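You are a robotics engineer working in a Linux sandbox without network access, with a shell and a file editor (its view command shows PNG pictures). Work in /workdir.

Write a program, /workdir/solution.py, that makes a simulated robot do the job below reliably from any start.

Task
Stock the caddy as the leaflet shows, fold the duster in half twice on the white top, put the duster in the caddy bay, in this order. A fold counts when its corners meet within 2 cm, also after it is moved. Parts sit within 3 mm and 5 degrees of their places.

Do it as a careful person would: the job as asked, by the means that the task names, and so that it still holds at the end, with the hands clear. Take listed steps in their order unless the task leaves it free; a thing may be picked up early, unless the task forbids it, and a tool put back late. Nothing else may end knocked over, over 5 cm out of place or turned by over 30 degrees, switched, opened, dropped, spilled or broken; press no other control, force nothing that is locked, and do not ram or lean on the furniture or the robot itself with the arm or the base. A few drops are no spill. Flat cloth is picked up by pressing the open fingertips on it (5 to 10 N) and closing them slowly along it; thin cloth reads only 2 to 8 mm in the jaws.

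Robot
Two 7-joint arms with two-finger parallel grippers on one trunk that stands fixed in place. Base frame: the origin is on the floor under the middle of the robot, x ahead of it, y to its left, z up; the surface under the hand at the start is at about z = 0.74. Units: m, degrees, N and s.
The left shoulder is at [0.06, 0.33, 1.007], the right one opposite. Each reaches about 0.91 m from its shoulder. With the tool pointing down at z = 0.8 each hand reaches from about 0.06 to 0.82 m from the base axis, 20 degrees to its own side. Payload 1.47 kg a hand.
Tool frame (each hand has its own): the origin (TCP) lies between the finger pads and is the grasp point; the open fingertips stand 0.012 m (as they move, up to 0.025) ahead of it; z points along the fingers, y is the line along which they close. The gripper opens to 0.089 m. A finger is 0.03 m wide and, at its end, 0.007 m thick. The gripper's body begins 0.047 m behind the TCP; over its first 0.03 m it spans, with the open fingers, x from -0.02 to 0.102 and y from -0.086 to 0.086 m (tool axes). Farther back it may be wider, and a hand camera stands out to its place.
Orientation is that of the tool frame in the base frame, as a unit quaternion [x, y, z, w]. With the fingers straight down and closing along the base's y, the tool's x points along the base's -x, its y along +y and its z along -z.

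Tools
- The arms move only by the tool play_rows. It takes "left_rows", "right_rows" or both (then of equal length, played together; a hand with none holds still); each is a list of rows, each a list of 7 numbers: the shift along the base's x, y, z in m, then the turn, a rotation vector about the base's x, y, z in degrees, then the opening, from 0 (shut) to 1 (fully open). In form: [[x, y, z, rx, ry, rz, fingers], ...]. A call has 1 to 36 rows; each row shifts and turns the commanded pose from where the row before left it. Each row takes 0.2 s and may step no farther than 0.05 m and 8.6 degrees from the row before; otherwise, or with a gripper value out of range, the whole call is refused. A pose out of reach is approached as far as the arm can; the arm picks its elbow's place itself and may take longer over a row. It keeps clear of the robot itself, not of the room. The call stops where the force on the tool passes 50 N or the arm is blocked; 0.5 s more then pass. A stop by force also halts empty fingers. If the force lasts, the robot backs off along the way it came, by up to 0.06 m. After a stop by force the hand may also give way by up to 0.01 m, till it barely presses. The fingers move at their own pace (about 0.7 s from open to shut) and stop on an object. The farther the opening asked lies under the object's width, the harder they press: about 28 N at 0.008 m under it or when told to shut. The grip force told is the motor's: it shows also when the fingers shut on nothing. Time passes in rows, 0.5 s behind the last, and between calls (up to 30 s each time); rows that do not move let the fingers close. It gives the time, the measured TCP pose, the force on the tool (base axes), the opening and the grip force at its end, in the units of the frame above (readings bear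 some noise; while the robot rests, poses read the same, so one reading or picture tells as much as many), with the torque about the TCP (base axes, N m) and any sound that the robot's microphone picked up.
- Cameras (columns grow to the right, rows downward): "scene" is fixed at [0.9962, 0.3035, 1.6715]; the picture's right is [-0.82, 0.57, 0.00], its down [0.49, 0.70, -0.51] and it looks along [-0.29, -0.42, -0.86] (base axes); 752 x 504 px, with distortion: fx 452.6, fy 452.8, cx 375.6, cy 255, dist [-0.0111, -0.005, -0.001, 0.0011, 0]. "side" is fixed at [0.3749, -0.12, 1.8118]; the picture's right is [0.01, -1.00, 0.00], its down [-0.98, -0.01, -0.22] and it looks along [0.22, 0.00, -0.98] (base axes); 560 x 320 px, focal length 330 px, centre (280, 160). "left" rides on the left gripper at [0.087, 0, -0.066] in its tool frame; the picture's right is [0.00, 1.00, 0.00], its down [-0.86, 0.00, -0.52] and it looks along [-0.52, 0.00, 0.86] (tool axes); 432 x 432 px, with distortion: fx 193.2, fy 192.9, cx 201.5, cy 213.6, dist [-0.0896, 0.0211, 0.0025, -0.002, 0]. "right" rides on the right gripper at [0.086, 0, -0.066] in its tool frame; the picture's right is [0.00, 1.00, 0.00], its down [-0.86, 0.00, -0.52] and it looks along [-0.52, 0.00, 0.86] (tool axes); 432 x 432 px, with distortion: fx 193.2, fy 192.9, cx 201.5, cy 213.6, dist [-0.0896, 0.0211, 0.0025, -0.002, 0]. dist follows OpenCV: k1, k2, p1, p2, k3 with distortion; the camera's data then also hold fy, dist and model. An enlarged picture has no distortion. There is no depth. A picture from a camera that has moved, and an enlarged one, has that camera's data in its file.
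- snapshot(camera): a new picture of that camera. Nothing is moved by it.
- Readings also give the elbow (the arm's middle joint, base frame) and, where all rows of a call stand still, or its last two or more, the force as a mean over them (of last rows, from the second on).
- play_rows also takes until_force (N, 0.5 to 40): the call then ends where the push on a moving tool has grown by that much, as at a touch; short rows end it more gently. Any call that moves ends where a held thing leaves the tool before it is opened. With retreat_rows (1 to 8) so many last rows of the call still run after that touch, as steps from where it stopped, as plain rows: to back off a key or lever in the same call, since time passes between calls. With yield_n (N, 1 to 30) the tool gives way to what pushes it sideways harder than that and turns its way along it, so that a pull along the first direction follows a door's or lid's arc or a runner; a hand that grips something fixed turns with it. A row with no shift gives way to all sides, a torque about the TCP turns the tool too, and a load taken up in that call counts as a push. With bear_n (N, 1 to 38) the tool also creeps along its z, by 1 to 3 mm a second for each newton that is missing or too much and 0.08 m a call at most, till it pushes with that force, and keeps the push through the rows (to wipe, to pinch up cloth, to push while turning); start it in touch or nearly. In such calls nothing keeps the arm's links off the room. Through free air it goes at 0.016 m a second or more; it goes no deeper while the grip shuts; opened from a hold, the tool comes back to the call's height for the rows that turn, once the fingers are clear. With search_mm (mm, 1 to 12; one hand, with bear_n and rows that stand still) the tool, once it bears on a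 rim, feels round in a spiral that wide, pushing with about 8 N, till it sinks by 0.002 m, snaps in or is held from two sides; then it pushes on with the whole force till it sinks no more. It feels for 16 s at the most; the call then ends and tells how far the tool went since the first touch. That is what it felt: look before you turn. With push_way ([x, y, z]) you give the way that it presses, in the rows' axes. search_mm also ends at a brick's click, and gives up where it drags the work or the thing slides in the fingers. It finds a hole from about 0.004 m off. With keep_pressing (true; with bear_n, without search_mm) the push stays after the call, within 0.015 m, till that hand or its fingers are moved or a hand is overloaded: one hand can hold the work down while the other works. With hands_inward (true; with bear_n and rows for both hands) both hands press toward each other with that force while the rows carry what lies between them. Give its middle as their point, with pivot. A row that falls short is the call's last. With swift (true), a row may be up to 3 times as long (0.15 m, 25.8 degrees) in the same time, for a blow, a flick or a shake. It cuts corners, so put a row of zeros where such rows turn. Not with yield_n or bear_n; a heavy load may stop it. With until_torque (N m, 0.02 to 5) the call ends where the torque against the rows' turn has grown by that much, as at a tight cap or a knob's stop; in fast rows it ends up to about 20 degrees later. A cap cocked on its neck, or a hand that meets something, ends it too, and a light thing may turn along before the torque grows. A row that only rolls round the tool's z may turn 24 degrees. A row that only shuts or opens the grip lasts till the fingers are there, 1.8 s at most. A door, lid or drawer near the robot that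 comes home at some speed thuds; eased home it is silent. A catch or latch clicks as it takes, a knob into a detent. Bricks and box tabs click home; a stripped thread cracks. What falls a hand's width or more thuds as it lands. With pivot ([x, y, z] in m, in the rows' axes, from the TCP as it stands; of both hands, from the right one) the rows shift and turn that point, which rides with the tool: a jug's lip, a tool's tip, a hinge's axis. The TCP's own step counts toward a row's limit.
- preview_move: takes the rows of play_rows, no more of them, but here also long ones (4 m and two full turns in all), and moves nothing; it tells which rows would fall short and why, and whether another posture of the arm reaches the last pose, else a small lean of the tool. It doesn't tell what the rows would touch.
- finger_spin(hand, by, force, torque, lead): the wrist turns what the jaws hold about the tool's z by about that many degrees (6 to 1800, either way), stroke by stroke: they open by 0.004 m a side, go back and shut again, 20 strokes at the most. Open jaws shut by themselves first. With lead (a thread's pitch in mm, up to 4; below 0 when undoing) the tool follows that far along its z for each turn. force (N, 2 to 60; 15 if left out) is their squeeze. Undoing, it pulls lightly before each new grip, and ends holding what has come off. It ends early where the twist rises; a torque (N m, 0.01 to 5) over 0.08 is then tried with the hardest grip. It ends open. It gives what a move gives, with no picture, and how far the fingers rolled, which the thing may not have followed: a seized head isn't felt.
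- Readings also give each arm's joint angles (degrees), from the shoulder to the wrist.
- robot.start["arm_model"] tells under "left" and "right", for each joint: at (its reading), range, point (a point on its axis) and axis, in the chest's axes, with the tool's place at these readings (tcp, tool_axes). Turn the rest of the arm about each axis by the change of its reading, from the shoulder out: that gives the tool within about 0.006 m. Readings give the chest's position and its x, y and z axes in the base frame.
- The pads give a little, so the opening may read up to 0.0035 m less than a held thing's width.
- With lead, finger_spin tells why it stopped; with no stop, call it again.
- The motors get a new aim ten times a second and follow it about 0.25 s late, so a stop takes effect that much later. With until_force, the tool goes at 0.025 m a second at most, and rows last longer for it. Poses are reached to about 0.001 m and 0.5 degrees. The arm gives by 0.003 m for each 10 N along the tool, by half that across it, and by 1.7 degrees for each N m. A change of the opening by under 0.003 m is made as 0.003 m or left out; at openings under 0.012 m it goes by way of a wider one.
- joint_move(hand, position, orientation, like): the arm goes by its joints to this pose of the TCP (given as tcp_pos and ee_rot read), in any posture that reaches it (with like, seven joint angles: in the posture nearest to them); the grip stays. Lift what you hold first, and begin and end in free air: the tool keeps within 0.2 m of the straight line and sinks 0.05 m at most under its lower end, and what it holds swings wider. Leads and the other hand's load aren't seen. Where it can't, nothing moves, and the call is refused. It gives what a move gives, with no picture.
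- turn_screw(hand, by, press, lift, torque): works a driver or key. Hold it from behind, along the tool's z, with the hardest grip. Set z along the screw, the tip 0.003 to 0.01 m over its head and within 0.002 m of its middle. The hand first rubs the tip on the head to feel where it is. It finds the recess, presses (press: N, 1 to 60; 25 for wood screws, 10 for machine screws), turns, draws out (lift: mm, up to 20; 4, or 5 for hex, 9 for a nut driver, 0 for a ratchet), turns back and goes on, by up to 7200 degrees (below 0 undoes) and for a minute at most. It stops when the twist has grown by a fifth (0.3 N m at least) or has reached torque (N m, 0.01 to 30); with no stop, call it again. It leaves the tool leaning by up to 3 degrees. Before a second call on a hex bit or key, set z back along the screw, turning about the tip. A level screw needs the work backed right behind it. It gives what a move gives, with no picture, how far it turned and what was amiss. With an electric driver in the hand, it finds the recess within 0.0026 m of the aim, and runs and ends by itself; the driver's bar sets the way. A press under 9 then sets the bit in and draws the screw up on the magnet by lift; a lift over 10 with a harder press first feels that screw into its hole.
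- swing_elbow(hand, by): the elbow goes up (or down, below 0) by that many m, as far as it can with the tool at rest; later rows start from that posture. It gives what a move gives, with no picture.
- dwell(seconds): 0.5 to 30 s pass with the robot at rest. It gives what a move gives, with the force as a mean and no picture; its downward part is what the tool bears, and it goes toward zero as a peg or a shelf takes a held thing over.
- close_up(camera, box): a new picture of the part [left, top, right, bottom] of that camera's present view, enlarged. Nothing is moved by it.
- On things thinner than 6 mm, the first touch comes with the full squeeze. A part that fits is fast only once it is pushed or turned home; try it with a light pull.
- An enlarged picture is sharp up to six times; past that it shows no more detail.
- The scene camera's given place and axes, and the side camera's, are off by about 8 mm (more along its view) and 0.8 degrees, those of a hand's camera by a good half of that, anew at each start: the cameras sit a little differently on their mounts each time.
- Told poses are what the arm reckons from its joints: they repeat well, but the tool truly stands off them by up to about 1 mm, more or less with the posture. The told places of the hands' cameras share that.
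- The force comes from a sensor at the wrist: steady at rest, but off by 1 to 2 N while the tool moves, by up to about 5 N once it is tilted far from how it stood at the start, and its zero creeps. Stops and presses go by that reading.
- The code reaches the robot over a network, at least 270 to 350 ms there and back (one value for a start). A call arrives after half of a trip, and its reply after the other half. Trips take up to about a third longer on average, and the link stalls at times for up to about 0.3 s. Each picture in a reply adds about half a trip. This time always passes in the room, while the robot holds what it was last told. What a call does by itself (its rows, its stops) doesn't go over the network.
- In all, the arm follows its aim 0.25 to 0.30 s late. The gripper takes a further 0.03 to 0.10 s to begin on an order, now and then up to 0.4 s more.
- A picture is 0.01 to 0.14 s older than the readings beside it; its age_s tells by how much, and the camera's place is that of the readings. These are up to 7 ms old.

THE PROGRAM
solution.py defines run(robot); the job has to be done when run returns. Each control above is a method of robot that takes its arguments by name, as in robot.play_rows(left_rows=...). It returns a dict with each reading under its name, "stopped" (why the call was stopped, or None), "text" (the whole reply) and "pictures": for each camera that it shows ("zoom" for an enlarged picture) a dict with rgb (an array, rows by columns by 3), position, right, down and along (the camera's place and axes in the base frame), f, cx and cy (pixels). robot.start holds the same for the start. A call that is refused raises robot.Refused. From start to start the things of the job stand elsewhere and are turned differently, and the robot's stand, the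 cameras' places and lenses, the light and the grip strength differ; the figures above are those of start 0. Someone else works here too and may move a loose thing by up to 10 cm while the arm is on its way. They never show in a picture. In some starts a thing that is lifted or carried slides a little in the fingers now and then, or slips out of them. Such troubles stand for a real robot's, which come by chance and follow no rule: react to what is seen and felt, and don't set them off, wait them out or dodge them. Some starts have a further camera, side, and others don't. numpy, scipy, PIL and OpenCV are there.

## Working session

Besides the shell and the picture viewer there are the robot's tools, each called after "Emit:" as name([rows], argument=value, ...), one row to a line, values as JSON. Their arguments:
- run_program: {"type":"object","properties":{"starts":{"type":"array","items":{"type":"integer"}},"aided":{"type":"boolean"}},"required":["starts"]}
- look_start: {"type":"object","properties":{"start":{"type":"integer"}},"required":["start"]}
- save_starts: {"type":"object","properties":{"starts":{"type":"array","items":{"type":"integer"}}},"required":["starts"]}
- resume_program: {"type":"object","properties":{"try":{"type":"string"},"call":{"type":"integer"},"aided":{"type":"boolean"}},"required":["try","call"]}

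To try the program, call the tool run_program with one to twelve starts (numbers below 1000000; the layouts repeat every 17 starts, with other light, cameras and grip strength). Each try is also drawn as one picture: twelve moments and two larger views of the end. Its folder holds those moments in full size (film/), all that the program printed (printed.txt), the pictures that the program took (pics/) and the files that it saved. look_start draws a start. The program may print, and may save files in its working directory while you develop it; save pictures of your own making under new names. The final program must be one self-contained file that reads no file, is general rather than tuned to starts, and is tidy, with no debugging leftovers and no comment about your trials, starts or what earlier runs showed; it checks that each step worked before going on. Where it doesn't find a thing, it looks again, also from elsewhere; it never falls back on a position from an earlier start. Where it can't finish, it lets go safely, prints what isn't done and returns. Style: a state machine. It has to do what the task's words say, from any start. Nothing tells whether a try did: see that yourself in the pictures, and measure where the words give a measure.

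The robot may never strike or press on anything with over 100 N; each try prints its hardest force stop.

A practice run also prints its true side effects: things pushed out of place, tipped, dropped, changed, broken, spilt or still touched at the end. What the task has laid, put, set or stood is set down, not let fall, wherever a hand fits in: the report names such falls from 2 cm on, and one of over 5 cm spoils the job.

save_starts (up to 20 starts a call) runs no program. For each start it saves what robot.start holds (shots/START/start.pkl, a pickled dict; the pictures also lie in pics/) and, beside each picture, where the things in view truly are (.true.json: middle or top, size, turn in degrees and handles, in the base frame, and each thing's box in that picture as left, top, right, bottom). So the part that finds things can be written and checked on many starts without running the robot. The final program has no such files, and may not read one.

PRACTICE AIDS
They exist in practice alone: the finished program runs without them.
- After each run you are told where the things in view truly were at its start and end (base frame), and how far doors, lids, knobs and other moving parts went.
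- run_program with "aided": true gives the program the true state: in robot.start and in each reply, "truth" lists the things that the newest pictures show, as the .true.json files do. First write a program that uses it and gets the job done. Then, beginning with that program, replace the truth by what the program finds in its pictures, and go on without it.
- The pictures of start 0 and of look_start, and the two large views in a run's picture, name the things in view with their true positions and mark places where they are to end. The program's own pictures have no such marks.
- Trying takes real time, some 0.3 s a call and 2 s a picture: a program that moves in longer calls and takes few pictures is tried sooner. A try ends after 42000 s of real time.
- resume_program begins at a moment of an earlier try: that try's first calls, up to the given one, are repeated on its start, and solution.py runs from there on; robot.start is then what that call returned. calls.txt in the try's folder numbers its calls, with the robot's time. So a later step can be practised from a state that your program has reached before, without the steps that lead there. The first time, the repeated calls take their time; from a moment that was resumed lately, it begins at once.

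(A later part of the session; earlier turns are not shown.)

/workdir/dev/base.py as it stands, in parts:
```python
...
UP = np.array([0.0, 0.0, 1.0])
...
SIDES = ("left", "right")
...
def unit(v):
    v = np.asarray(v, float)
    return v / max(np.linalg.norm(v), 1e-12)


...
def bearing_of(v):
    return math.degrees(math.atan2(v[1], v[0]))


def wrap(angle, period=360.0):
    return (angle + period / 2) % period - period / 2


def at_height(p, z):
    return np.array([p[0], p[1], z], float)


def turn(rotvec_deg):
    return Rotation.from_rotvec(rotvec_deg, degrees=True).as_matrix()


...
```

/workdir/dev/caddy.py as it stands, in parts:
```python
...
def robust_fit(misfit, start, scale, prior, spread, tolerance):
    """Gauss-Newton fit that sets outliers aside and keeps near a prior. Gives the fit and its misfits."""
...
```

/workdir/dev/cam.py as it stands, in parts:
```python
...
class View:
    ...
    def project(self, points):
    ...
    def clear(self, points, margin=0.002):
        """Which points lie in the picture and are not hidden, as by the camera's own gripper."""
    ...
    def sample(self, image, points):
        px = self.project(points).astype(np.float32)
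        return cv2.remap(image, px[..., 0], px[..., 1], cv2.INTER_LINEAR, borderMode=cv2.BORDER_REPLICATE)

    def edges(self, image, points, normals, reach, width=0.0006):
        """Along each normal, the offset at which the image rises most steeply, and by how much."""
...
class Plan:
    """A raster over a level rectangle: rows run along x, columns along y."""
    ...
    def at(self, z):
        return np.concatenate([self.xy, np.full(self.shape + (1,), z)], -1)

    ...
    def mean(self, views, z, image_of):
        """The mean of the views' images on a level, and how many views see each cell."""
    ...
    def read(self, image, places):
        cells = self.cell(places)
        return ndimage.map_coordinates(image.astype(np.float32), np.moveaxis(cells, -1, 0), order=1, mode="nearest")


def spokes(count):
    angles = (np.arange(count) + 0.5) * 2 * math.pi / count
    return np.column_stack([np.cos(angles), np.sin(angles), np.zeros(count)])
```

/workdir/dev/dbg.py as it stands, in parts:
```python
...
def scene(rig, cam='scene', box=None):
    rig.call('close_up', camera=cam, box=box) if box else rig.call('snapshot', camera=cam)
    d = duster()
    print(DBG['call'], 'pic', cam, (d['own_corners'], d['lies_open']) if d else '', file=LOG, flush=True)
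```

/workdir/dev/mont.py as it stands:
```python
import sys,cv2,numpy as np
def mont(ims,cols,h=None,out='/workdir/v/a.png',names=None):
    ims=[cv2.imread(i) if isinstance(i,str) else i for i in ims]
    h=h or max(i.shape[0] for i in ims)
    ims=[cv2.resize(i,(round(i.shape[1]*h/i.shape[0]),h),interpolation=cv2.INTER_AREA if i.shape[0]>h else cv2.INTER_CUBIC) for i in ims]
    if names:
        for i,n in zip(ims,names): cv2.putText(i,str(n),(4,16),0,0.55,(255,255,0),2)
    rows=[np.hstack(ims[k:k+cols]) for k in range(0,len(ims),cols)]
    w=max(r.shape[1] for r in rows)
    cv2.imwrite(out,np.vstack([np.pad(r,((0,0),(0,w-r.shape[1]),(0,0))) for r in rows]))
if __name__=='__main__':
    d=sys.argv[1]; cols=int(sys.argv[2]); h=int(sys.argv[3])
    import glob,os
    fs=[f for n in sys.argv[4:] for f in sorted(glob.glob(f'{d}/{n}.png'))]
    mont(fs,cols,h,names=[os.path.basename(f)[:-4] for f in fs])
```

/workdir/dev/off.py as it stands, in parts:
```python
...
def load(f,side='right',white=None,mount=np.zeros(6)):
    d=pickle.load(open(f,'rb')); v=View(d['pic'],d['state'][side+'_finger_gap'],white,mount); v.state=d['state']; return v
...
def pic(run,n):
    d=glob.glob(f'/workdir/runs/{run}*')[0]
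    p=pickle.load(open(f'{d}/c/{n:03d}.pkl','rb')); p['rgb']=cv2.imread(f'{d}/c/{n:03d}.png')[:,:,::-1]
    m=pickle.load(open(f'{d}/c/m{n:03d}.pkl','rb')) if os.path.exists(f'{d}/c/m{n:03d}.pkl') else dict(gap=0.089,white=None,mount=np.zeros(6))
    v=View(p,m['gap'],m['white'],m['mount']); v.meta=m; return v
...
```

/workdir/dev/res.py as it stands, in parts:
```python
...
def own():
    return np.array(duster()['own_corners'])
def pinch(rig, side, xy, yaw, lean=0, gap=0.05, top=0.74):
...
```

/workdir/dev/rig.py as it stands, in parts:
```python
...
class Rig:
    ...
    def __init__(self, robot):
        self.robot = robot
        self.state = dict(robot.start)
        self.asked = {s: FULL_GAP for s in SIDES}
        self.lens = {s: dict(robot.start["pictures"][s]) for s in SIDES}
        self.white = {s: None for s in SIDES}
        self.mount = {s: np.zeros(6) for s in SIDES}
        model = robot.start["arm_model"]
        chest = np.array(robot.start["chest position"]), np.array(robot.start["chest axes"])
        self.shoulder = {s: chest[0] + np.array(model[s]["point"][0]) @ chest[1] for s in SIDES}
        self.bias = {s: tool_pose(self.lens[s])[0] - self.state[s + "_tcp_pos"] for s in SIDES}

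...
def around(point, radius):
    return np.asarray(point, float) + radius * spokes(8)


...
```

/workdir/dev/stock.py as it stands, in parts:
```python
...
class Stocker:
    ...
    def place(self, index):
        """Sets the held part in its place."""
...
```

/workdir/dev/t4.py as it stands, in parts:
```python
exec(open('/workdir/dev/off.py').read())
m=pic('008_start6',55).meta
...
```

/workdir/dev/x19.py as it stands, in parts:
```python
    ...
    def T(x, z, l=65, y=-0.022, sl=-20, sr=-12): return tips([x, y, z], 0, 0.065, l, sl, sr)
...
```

```bash
cd /workdir/dev; cat > cloth.py <<'EOF'


# ---------------------------------------------------------------- seeing the duster

SQUARE = 0.336

Edge = collections.namedtuple("Edge", "middle along inward length")
Box = collections.namedtuple("Box", "middle yaw size outer lack")


def is_yellow(view):
    return view.yellow > 0.17


class Outline:
    """The duster's silhouette on a level; its area is zero if the views do not show it."""

    def __init__(self, views, level):
        self.level, self.plan = level, Plan([0.3, -0.7], [1.1, 0.6], 0.002)
        cover, seen = self.plan.mean(views, level, is_yellow)
        labels, _ = ndimage.label(cover > 0.5)
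        sizes = np.bincount(labels.ravel())[1:] * self.plan.step ** 2
        self.area = sizes.max(initial=0.0) * (sizes.max(initial=0.0) > 0.005)
        if self.area:
            mask = ndimage.binary_fill_holes(labels == sizes.argmax() + 1)
            self.whole = bool(seen[ndimage.binary_dilation(mask, iterations=2)].all())
            self.middle = at_height(self.plan.xy[mask].mean(0), 0.0)
            inside, outside = ndimage.distance_transform_edt(mask), ndimage.distance_transform_edt(~mask)
            self.depths = ndimage.gaussian_filter(np.where(mask, inside - 0.5, 0.5 - outside), 0.7) * self.plan.step
            cells = max(cv2.findContours(mask.astype(np.uint8), cv2.RETR_EXTERNAL, cv2.CHAIN_APPROX_NONE)[0], key=len)
            self.rim = np.pad(self.plan.place(cells[:, 0, ::-1]), ((0, 0), (0, 1)))

    def depth(self, points):
        """How far points lie within the outline; below zero outside it."""
        points = np.asarray(points, float)
        return self.plan.read(self.depths, points.reshape(-1, 3)).reshape(points.shape[:-1])

    def span(self, point, way):
        """Where a line through the point first enters the outline and last leaves it."""
        steps = np.arange(-0.4, 0.4, 0.0005)
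        inside = steps[self.depth(point + steps[:, None] * way) > 0]
        return np.array([inside[0], inside[-1]]) if len(inside) else np.zeros(2)

    def vertices(self, tolerance):
        hull = cv2.convexHull(self.rim[:, :2].astype(np.float32))
        return np.pad(cv2.approxPolyDP(hull, tolerance, True)[:, 0].astype(float), ((0, 0), (0, 1)))

    def full_edges(self):
        """The straight stretches that are as long as a side of the duster and have square ends."""
        vertices = self.vertices(0.012)
        for a, b in zip(vertices, np.roll(vertices, 1, 0)):
            middle, along, half = (a + b) / 2, unit(b - a), math.dist(a, b) / 2
            if half < 0.1:
                continue
            for reach in (0.016, 0.009, 0.006):
                inward = np.cross(along, UP) * np.sign(np.cross(along, UP) @ (self.middle - middle))
                s, t = (self.rim - middle) @ along, (self.rim - middle) @ inward
                near = (np.abs(t) < reach) & (np.abs(s) < half - 0.012)
                if near.sum() > 20:
                    slope, offset = np.polyfit(s[near], t[near], 1)
                    middle, along = middle + offset * inward, unit(along + slope * inward)
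            middle = middle - inward * self.plan.step / 2
            first, second = (self.span(middle + d * inward, along) for d in (0.018, 0.048))
            ends = 1.6 * first - 0.6 * second
            edge = Edge(middle + ends.mean() * along, along, inward, ends[1] - ends[0])
            line = edge.middle + np.linspace(-0.45, 0.45, 30)[:, None] * edge.length * along
            if (abs(edge.length - SQUARE + 0.01) < 0.035 and np.abs(first - second).max() < 0.012
                    and np.abs(self.depth(line)).max() < 0.02):
                yield edge

    def box(self):
        """The rectangle that fits the outline, the size of the one that holds it all, and how far the rim falls short."""
        middle, _, yaw = cv2.minAreaRect(self.rim[:, :2].astype(np.float32) * 1000)

        def local(p):
            return (self.rim[:, :2] - p[:2]) @ turn([0, 0, p[2]])[:2, :2]

        start = np.array([*np.divide(middle, 1000), wrap(yaw, 90), 0, 0])
        start[3:] = np.ptp(local(start), axis=0) / 2
        scale = np.array([0.001, 0.001, 0.5, 0.001, 0.001])
        fit, off = robust_fit(lambda p: (np.abs(local(p)) - p[3:]).max(1), start, scale, start, 30 * scale, 0.003)
        return Box(at_height(fit, 0.0), fit[2], 2 * fit[3:] + self.plan.step, 2 * start[3:] + self.plan.step, -off.min())

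    def tips(self):
        """The points that stand out, the sharpest first, each with the way it points."""
        found = []
        for vertex in self.vertices(0.004):
            disc = np.concatenate([around(vertex, radius) + turned for radius in (0.025, 0.04, 0.055)
                                   for turned in (0.0,)])
            disc = np.concatenate([vertex + radius * spokes(48) for radius in (0.025, 0.04, 0.055)])
            inside = self.depth(disc) > 0
            if inside.any():
                merit = 2 * math.dist(vertex, self.middle) - abs(inside.mean() - 0.22)
                found.append((merit, vertex, unit(vertex - disc[inside].mean(0))))
        return [tip[1:] for tip in sorted(found, key=lambda tip: -tip[0])]

    def foothold(self, target, closing, gap, margin):
        """The place nearest to the target at which both open fingertips stand on the duster, or None."""
        places = Plan(target - 0.07, target + 0.07, 0.002).at(0.0).reshape(-1, 3)
        places = places[np.minimum(*(self.depth(places + s * gap * closing) for s in (0.5, -0.5))) > margin]
        return places[np.linalg.norm(places - target, axis=1).argmin()] if len(places) else None

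    def agreement(self, view, place):
        """The share of the surroundings of a place in which a newer view shows the duster where this outline has it."""
        points = Plan(place - 0.09, place + 0.09, 0.004).at(self.level)
        depth = self.depth(points)
        telling = view.clear(points) & (np.abs(depth) > 0.008) & (np.abs(depth) < 0.035)
        same = (view.sample(is_yellow(view).astype(np.float32), points) > 0.5) == (depth > 0)
        return same[telling].mean() if telling.any() else 1.0
EOF
python3 - <<'EOF'
import re
s=open('/workdir/dev/cloth.py').read()
s=s.replace("""            disc = np.concatenate([around(vertex, radius) + turned for radius in (0.025, 0.04, 0.055)
                                   for turned in (0.0,)])
""","")
open('/workdir/dev/cloth.py','w').write(s)
EOF
cat > t5.py <<'EOF'
exec(open('/workdir/dev/off.py').read())
ims=[]
for run,n in [('012',190),('013',210),('014',254),('026',312),('027',310),('027',328),('030',333),('031',357),('035',373),('036',393),('033',376)]:
    v=pic(run,n); t=time.time(); o=Outline([v],0.743)
    d=[x for x in v.meta['truth'] if x['name']=='duster'][0]; c=np.array(d['own_corners'])
    E=list(o.full_edges()); b=o.box(); T=o.tips()
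    print(run,n,'A%.2f'%(o.area/SQUARE**2),o.whole,'box',b.middle[:2],round(b.yaw,1),b.size,b.outer,round(b.lack,3),'%.1fs'%(time.time()-t))
    for e in E: print('   edge',e.middle[:2],round(bearing_of(e.inward),1),round(e.length,4),[ (np.round(1e3*(q-e.middle)@e.along),np.round(1e3*(q-e.middle)@e.inward)) for q in c*[1,1,0] if abs((q-e.middle)@e.inward)<0.03])
    im=np.ascontiguousarray(v.rgb[:,:,::-1]).copy()
    P=lambda p: tuple(int(x) for x in v.project(at_height(p,0.743)).round())
    for p in o.rim[::3]: cv2.circle(im,P(p),0,(255,0,0))
    for e in E: cv2.line(im,P(e.middle-e.along*e.length/2),P(e.middle+e.along*e.length/2),(0,0,255),1)
    for k,(p,w) in enumerate(T[:3]): cv2.line(im,P(p),P(p+0.03*w),(0,255,0),3-k)
    ims.append(im)
ims.append(ims[0]*0)
cv2.imwrite('/workdir/v/a.png',np.vstack([np.hstack(ims[i:i+4]) for i in (0,4,8)]))
m=pickle.load(open('/workdir/shots/3/start.pkl','rb'))['arm_model']
for s in SIDES: print(s,m[s]['range'])
for run,n in [('035',373),('027',310),('030',333),('014',254)]:
    v=pic(run,n); ys=np.arange(-0.3,0.3,0.01); P=np.column_stack([np.full(len(ys),0.496),ys,np.full(len(ys),0.74)])
    f,s=v.edges(v.light,P,np.tile([1.,0,0],(len(P),1)),0.015,0.0012); ok=(s>0.1)&v.clear(P)&(v.sample(v.yellow,P[None])[0]<0.1)
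    print(run,n,ok.sum(),np.percentile(f[ok]+0.496,[10,50,90]),np.median(s[ok]), v.centre)
EOF
python3 t5.py 2>&1 | sed 's/np.float64//g'
```

```text
012 190 A0.20 False box [0.6753 0.2228] 9.8 [0.1646 0.183 ] [0.1746 0.1984] 0.059 0.3s
013 210 A0.36 True box [0.6543 0.2107] -1.6 [0.1299 0.4342] [0.1488 0.4566] 0.047 0.2s
014 254 A0.45 True box [ 0.7157 -0.0149] -3.1 [0.2032 0.4362] [0.2282 0.4535] 0.097 0.2s
026 312 A0.87 True box [0.7637 0.0316] -0.2 [0.2929 0.3335] [0.296 0.352] 0.002 0.2s
   edge [0.6171 0.0307] -0.2 0.3303 [((169.0), (-4.0)), ((-166.0), (-1.0))]
   edge [0.9101 0.0302] 179.7 0.348 []
027 310 A0.83 False box [0.6677 0.0326] -0.6 [0.2966 0.3326] [0.3012 0.3419] 0.046 0.2s
   edge [0.8159 0.0326] 179.2 0.3411 []
027 328 A0.50 True box [0.7356 0.0326] 0.6 [0.1693 0.3345] [0.172 0.348] 0.004 0.2s
   edge [0.6509 0.0314] 0.7 0.3347 [((167.0), (8.0)), ((166.0), (-4.0)), ((-165.0), (0.0)), ((-167.0), (10.0))]
   edge [0.8202 0.0325] -179.6 0.3467 []
030 333 A0.50 False box [0.6417 0.0313] -0.7 [0.1674 0.3356] [0.1703 0.3392] 0.003 0.2s
   edge [0.5581 0.0323] -0.5 0.3335 []
   edge [0.7255 0.0301] 179.3 0.3375 [((-168.0), (5.0)), ((-168.0), (5.0)), ((163.0), (3.0)), ((168.0), (1.0))]
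031 357 A0.25 True box [ 0.6434 -0.0158] -4.3 [0.1682 0.1722] [0.1764 0.1781] 0.01 0.2s
035 373 A0.26 True box [ 0.556  -0.0219] -2.2 [0.1671 0.174 ] [0.1761 0.1806] 0.01 0.2s
036 393 A0.27 True box [ 0.6419 -0.3521] 0.2 [0.1736 0.1801] [0.182 0.184] 0.007 0.2s
033 376 A0.29 False box [ 0.6393 -0.324 ] 41.2 [0.1374 0.3044] [0.158  0.3288] 0.045 0.2s
left [[-175.0, 175.0], [-116.0, 118.0], [-175.0, 175.0], [-3.0, 181.0], [-175.0, 175.0], [-95.0, 178.0], [-175.0, 175.0]]
right [[-175.0, 175.0], [-116.0, 118.0], [-175.0, 175.0], [-3.0, 181.0], [-175.0, 175.0], [-95.0, 178.0], [-175.0, 175.0]]
035 373 10 [0.4959 0.4965 0.4968] 0.5265986 [ 0.5355 -0.026   1.0015]
027 310 26 [0.4967 0.4971 0.4978] 0.51972675 [0.6652 0.024  1.0816]
030 333 28 [0.4958 0.4963 0.4972] 0.41774905 [0.6343 0.0235 1.0818]
014 254 30 [0.4961 0.497  0.4976] 0.29326472 [ 0.6644 -0.0069  1.0806]
```

View /workdir/v/a.png

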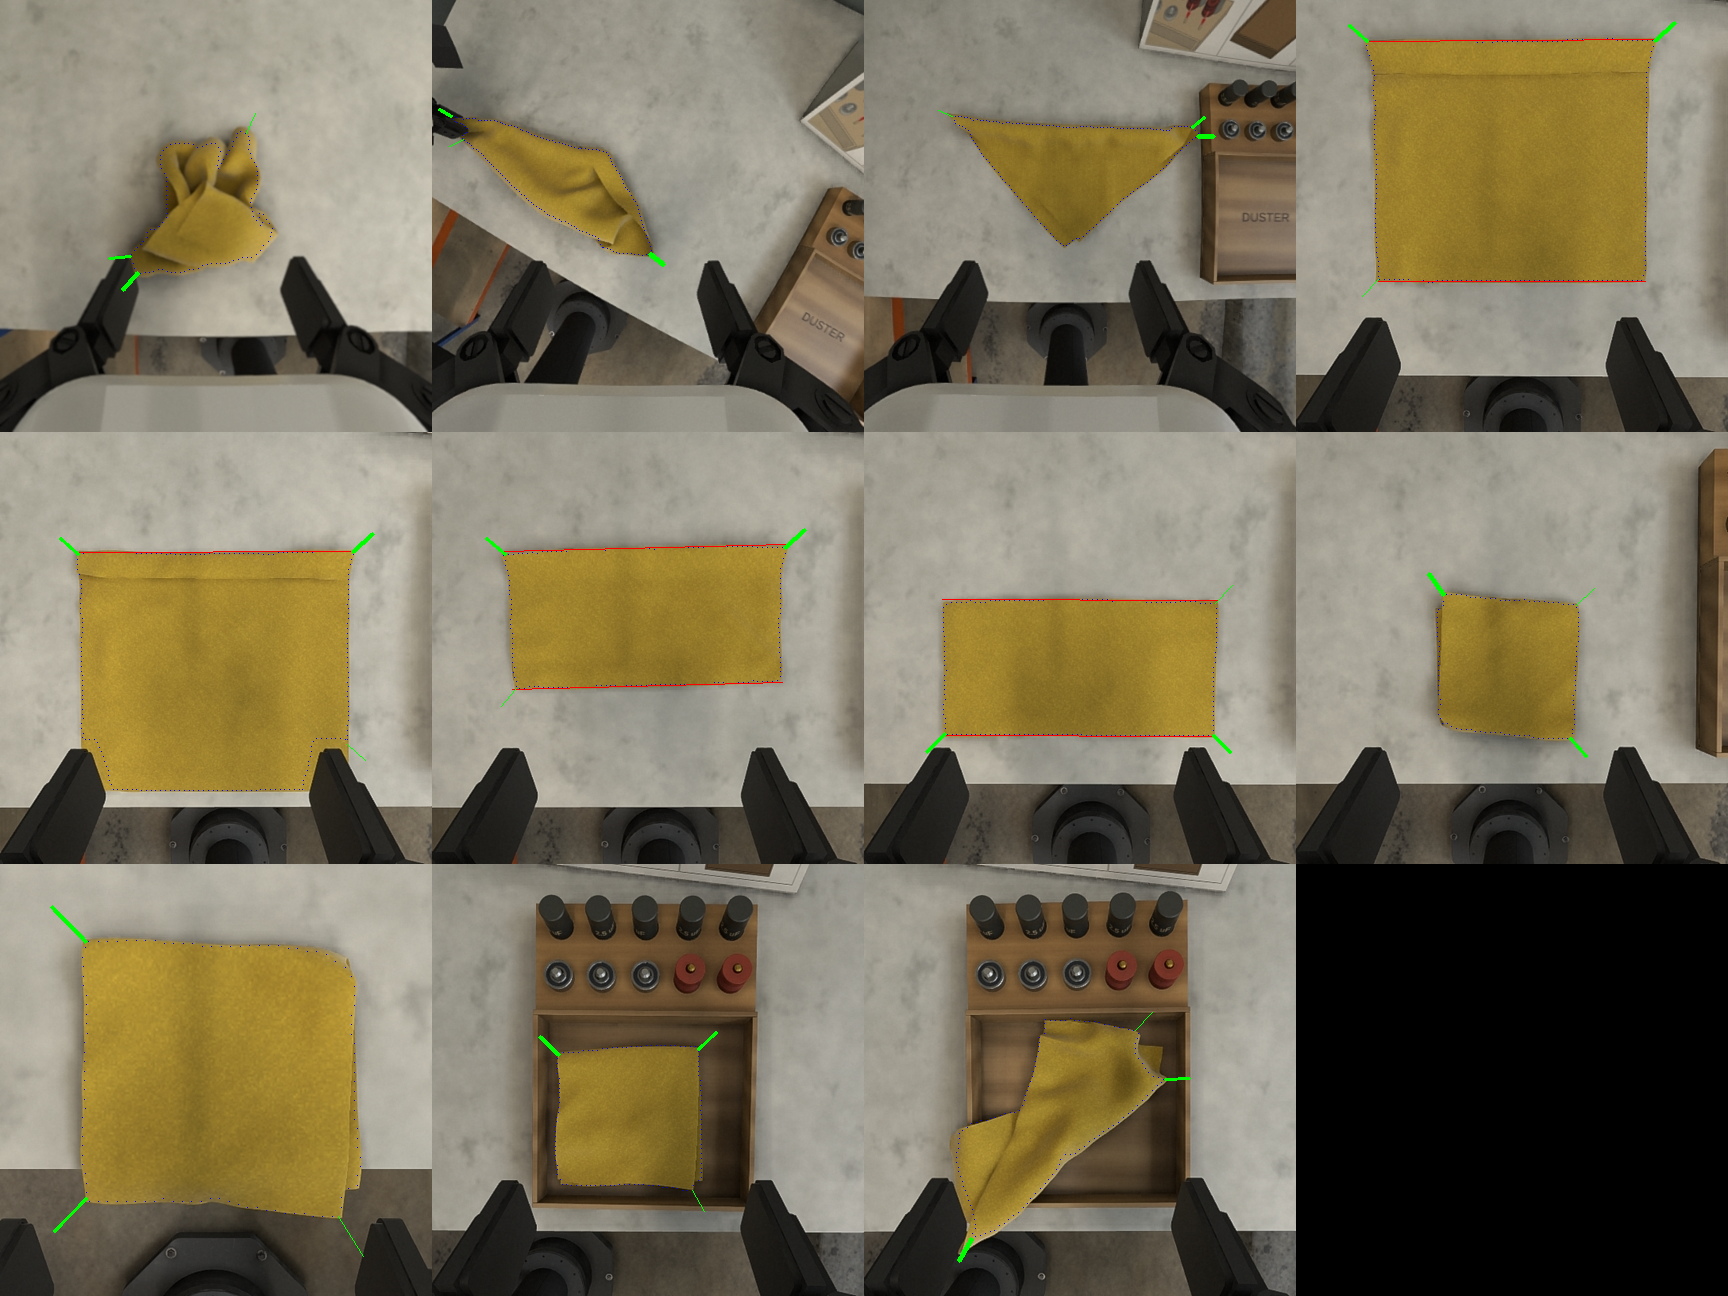

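```bash
cd /workdir; python3 - <<'EOF'
import json,glob
for s in (0,3,6,8,11):
    for f in glob.glob(f'shots/{s}/pics/*scene.true.json')+glob.glob(f'shots/{s}/*scene.true.json'):
        d=json.load(open(f)); d=d if isinstance(d,list) else d.get('things',d)
        print(s,[ {k:v for k,v in t.items() if k!='box'} for t in d if 'top' in t['name'] or 'table' in t['name'] or 'rack' in t['name'] or 'leaf' in t['name']])
EOF
for r in 027 031 034 036; do grep -v pic runs/$r*/log.txt | sed -E 's/F\[[^]]*\]//g; s/ +/ /g; s/(\.[0-9]{2})[0-9]+/\1/g; s/play_ t[^ ]*//; s/, /,/g' | cut -c1-170 | grep -v '#' | awk 'NR%2==1' | head -9; echo; done
```

```text
0 [{'name': 'white top', 'top': [0.845, -0.065, 0.74], 'size': [1.21, 0.69], 'yaw': -90.0}]
3 [{'name': 'white top', 'top': [0.845, -0.065, 0.74], 'size': [1.21, 0.69], 'yaw': -90.0}]
6 [{'name': 'white top', 'top': [0.845, -0.065, 0.74], 'size': [1.21, 0.69], 'yaw': -90.0}]
8 [{'name': 'white top', 'top': [0.845, -0.065, 0.74], 'size': [1.21, 0.69], 'yaw': -90.0}]
11 [{'name': 'white top', 'top': [0.845, -0.065, 0.74], 'size': [1.21, 0.69], 'yaw': -90.0}]
303  |l[0.45 0.19 0.91] g2.4/23 J[-13,-16,33,142,8,42,105] |r[ 0.45 -0.13 0.91] g2.4/17 J[17,-9,12,138,-4,42,122] 
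305  |l[0.76 0.19 0.77] g2.4/24 J[-1,53,18,79,-32,33,121] |r[ 0.77 -0.13 0.77] g2.4/17 J[15,54,2,74,-14,33,116] 
307  |l[0.76 0.19 0.85] g40.0/0 J[-4,46,22,78,-30,41,119] |r[ 0.76 -0.13 0.85] g40.0/0 J[15,47,3,74,-12,41,115] 
309  |r[0.61 0.03 0.98] g88.9/0 J[25,22,15,95,-35,44,59] 
312  |r[ 0.68 -0.12 0.83] g44.4/0 J[14,45,6,74,-4,61,110] 
314  |l[0.68 0.19 0.76] g43.1/0 J[-1,49,18,81,-17,53,112] |r[ 0.68 -0.12 0.76] g44.0/0 J[15,51,5,75,-5,54,111] 
316  |l[0.68 0.19 0.76] g2.4/18 J[-1,48,18,82,-17,53,112] |r[ 0.68 -0.12 0.76] g2.4/28 J[15,51,5,75,-5,54,111] 
322  |l[0.78 0.19 0.77] g2.9/18 J[3,52,10,81,-29,24,121] |r[ 0.78 -0.12 0.77] g2.4/27 J[19,55,-2,76,-12,26,118] 
325  |l[0.78 0.19 0.85] g40.5/0 J[2,44,13,82,-25,32,118] |r[ 0.77 -0.12 0.85] g40.0/0 J[18,47,-2,76,-11,33,116] 

336  |l[0.5 0.10 0.86] g20.0/0 J[116,49,-85,134,68,35,166] 
338  |r[0.70 0.03 0.83] g50.4/0 J[44,68,-36,42,31,70,21] 
340  |l[0.57 0.03 0.76] g50.8/0 J[93,62,-63,112,75,32,170] |r[0.70 0.03 0.76 ] g50.8/1 J[44,72,-34,45,32,63,20] 
342  |l[0.57 0.03 0.77] g2.9/28 J[93,62,-64,112,74,33,171] |r[0.70 0.03 0.77] g7.3/18 J[44,72,-34,45,31,63,20] 
347  |l[0.77 0.04 0.93] g2.4/28 J[62,52,-49,85,83,16,53] |r[ 0.77 -0.08 0.93] g5.9/14 J[42,39,-21,92,62,1,54] 
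351  |l[0.55 0.04 0.77 ] g24.9/0 J[98,59,-60,120,155,19,2] |r[ 0.55 -0.08 0.77] g24.4/0 J[-1,49,42,135,33,-59,64] 
353 joint t714.6/325 |l[0.45 0.32 1.08] g24.9/0 J[-4,-38,3,143,3,45,-2] 
355 joint t719.7/329 |r[ 0.58 -0.02 0.98] g24.4/0 J[99,32,-74,110,24,36,19] 

359  |r[ 0.64 -0.02 0.81 ] g86.0/0 J[46,50,-28,75,24,61,-74] 
361  |r[ 0.64 -0.01 0.75] g84.0/3 J[47,55,-27,75,27,56,-76] 
364  |r[ 0.64 -0.01 0.75] g83.6/2 J[58,63,-48,74,48,64,95] 

375  |l[0.44 0.12 0.90] g69.5/0 J[18,18,40,153,65,-64,71] |r[ 0.45 -0.15 0.90] g69.5/0 J[127,30,-76,166,40,-34,112] 
378  |l[0.47 0.05 0.75] g6.4/19 J[22,59,22,140,17,-87,85] |r[ 0.47 -0.09 0.75] g4.4/28 J[90,67,-38,148,28,-64,145] 
383  |l[ 0.68 -0.28 0.93] g4.4/28 J[66,75,-38,49,69,-3,77] |r[ 0.68 -0.42 0.93] g4.0/28 J[27,42,-58,124,-41,-58,142] 
387  |l[ 0.58 -0.27 0.78] g20.9/0 J[72,68,-30,68,72,10,84] |r[ 0.57 -0.42 0.78] g22.0/0 J[25,43,-56,129,-69,-47,156] 
389 joint t794.6/216 |l[0.45 0.33 1.07] g21.6/0 J[-4,-39,3,144,3,45,-3] 
391 joint t801.1/221 |r[ 0.60 -0.37 0.97] g22.0/0 J[21,-2,-26,129,4,23,-8] 
```

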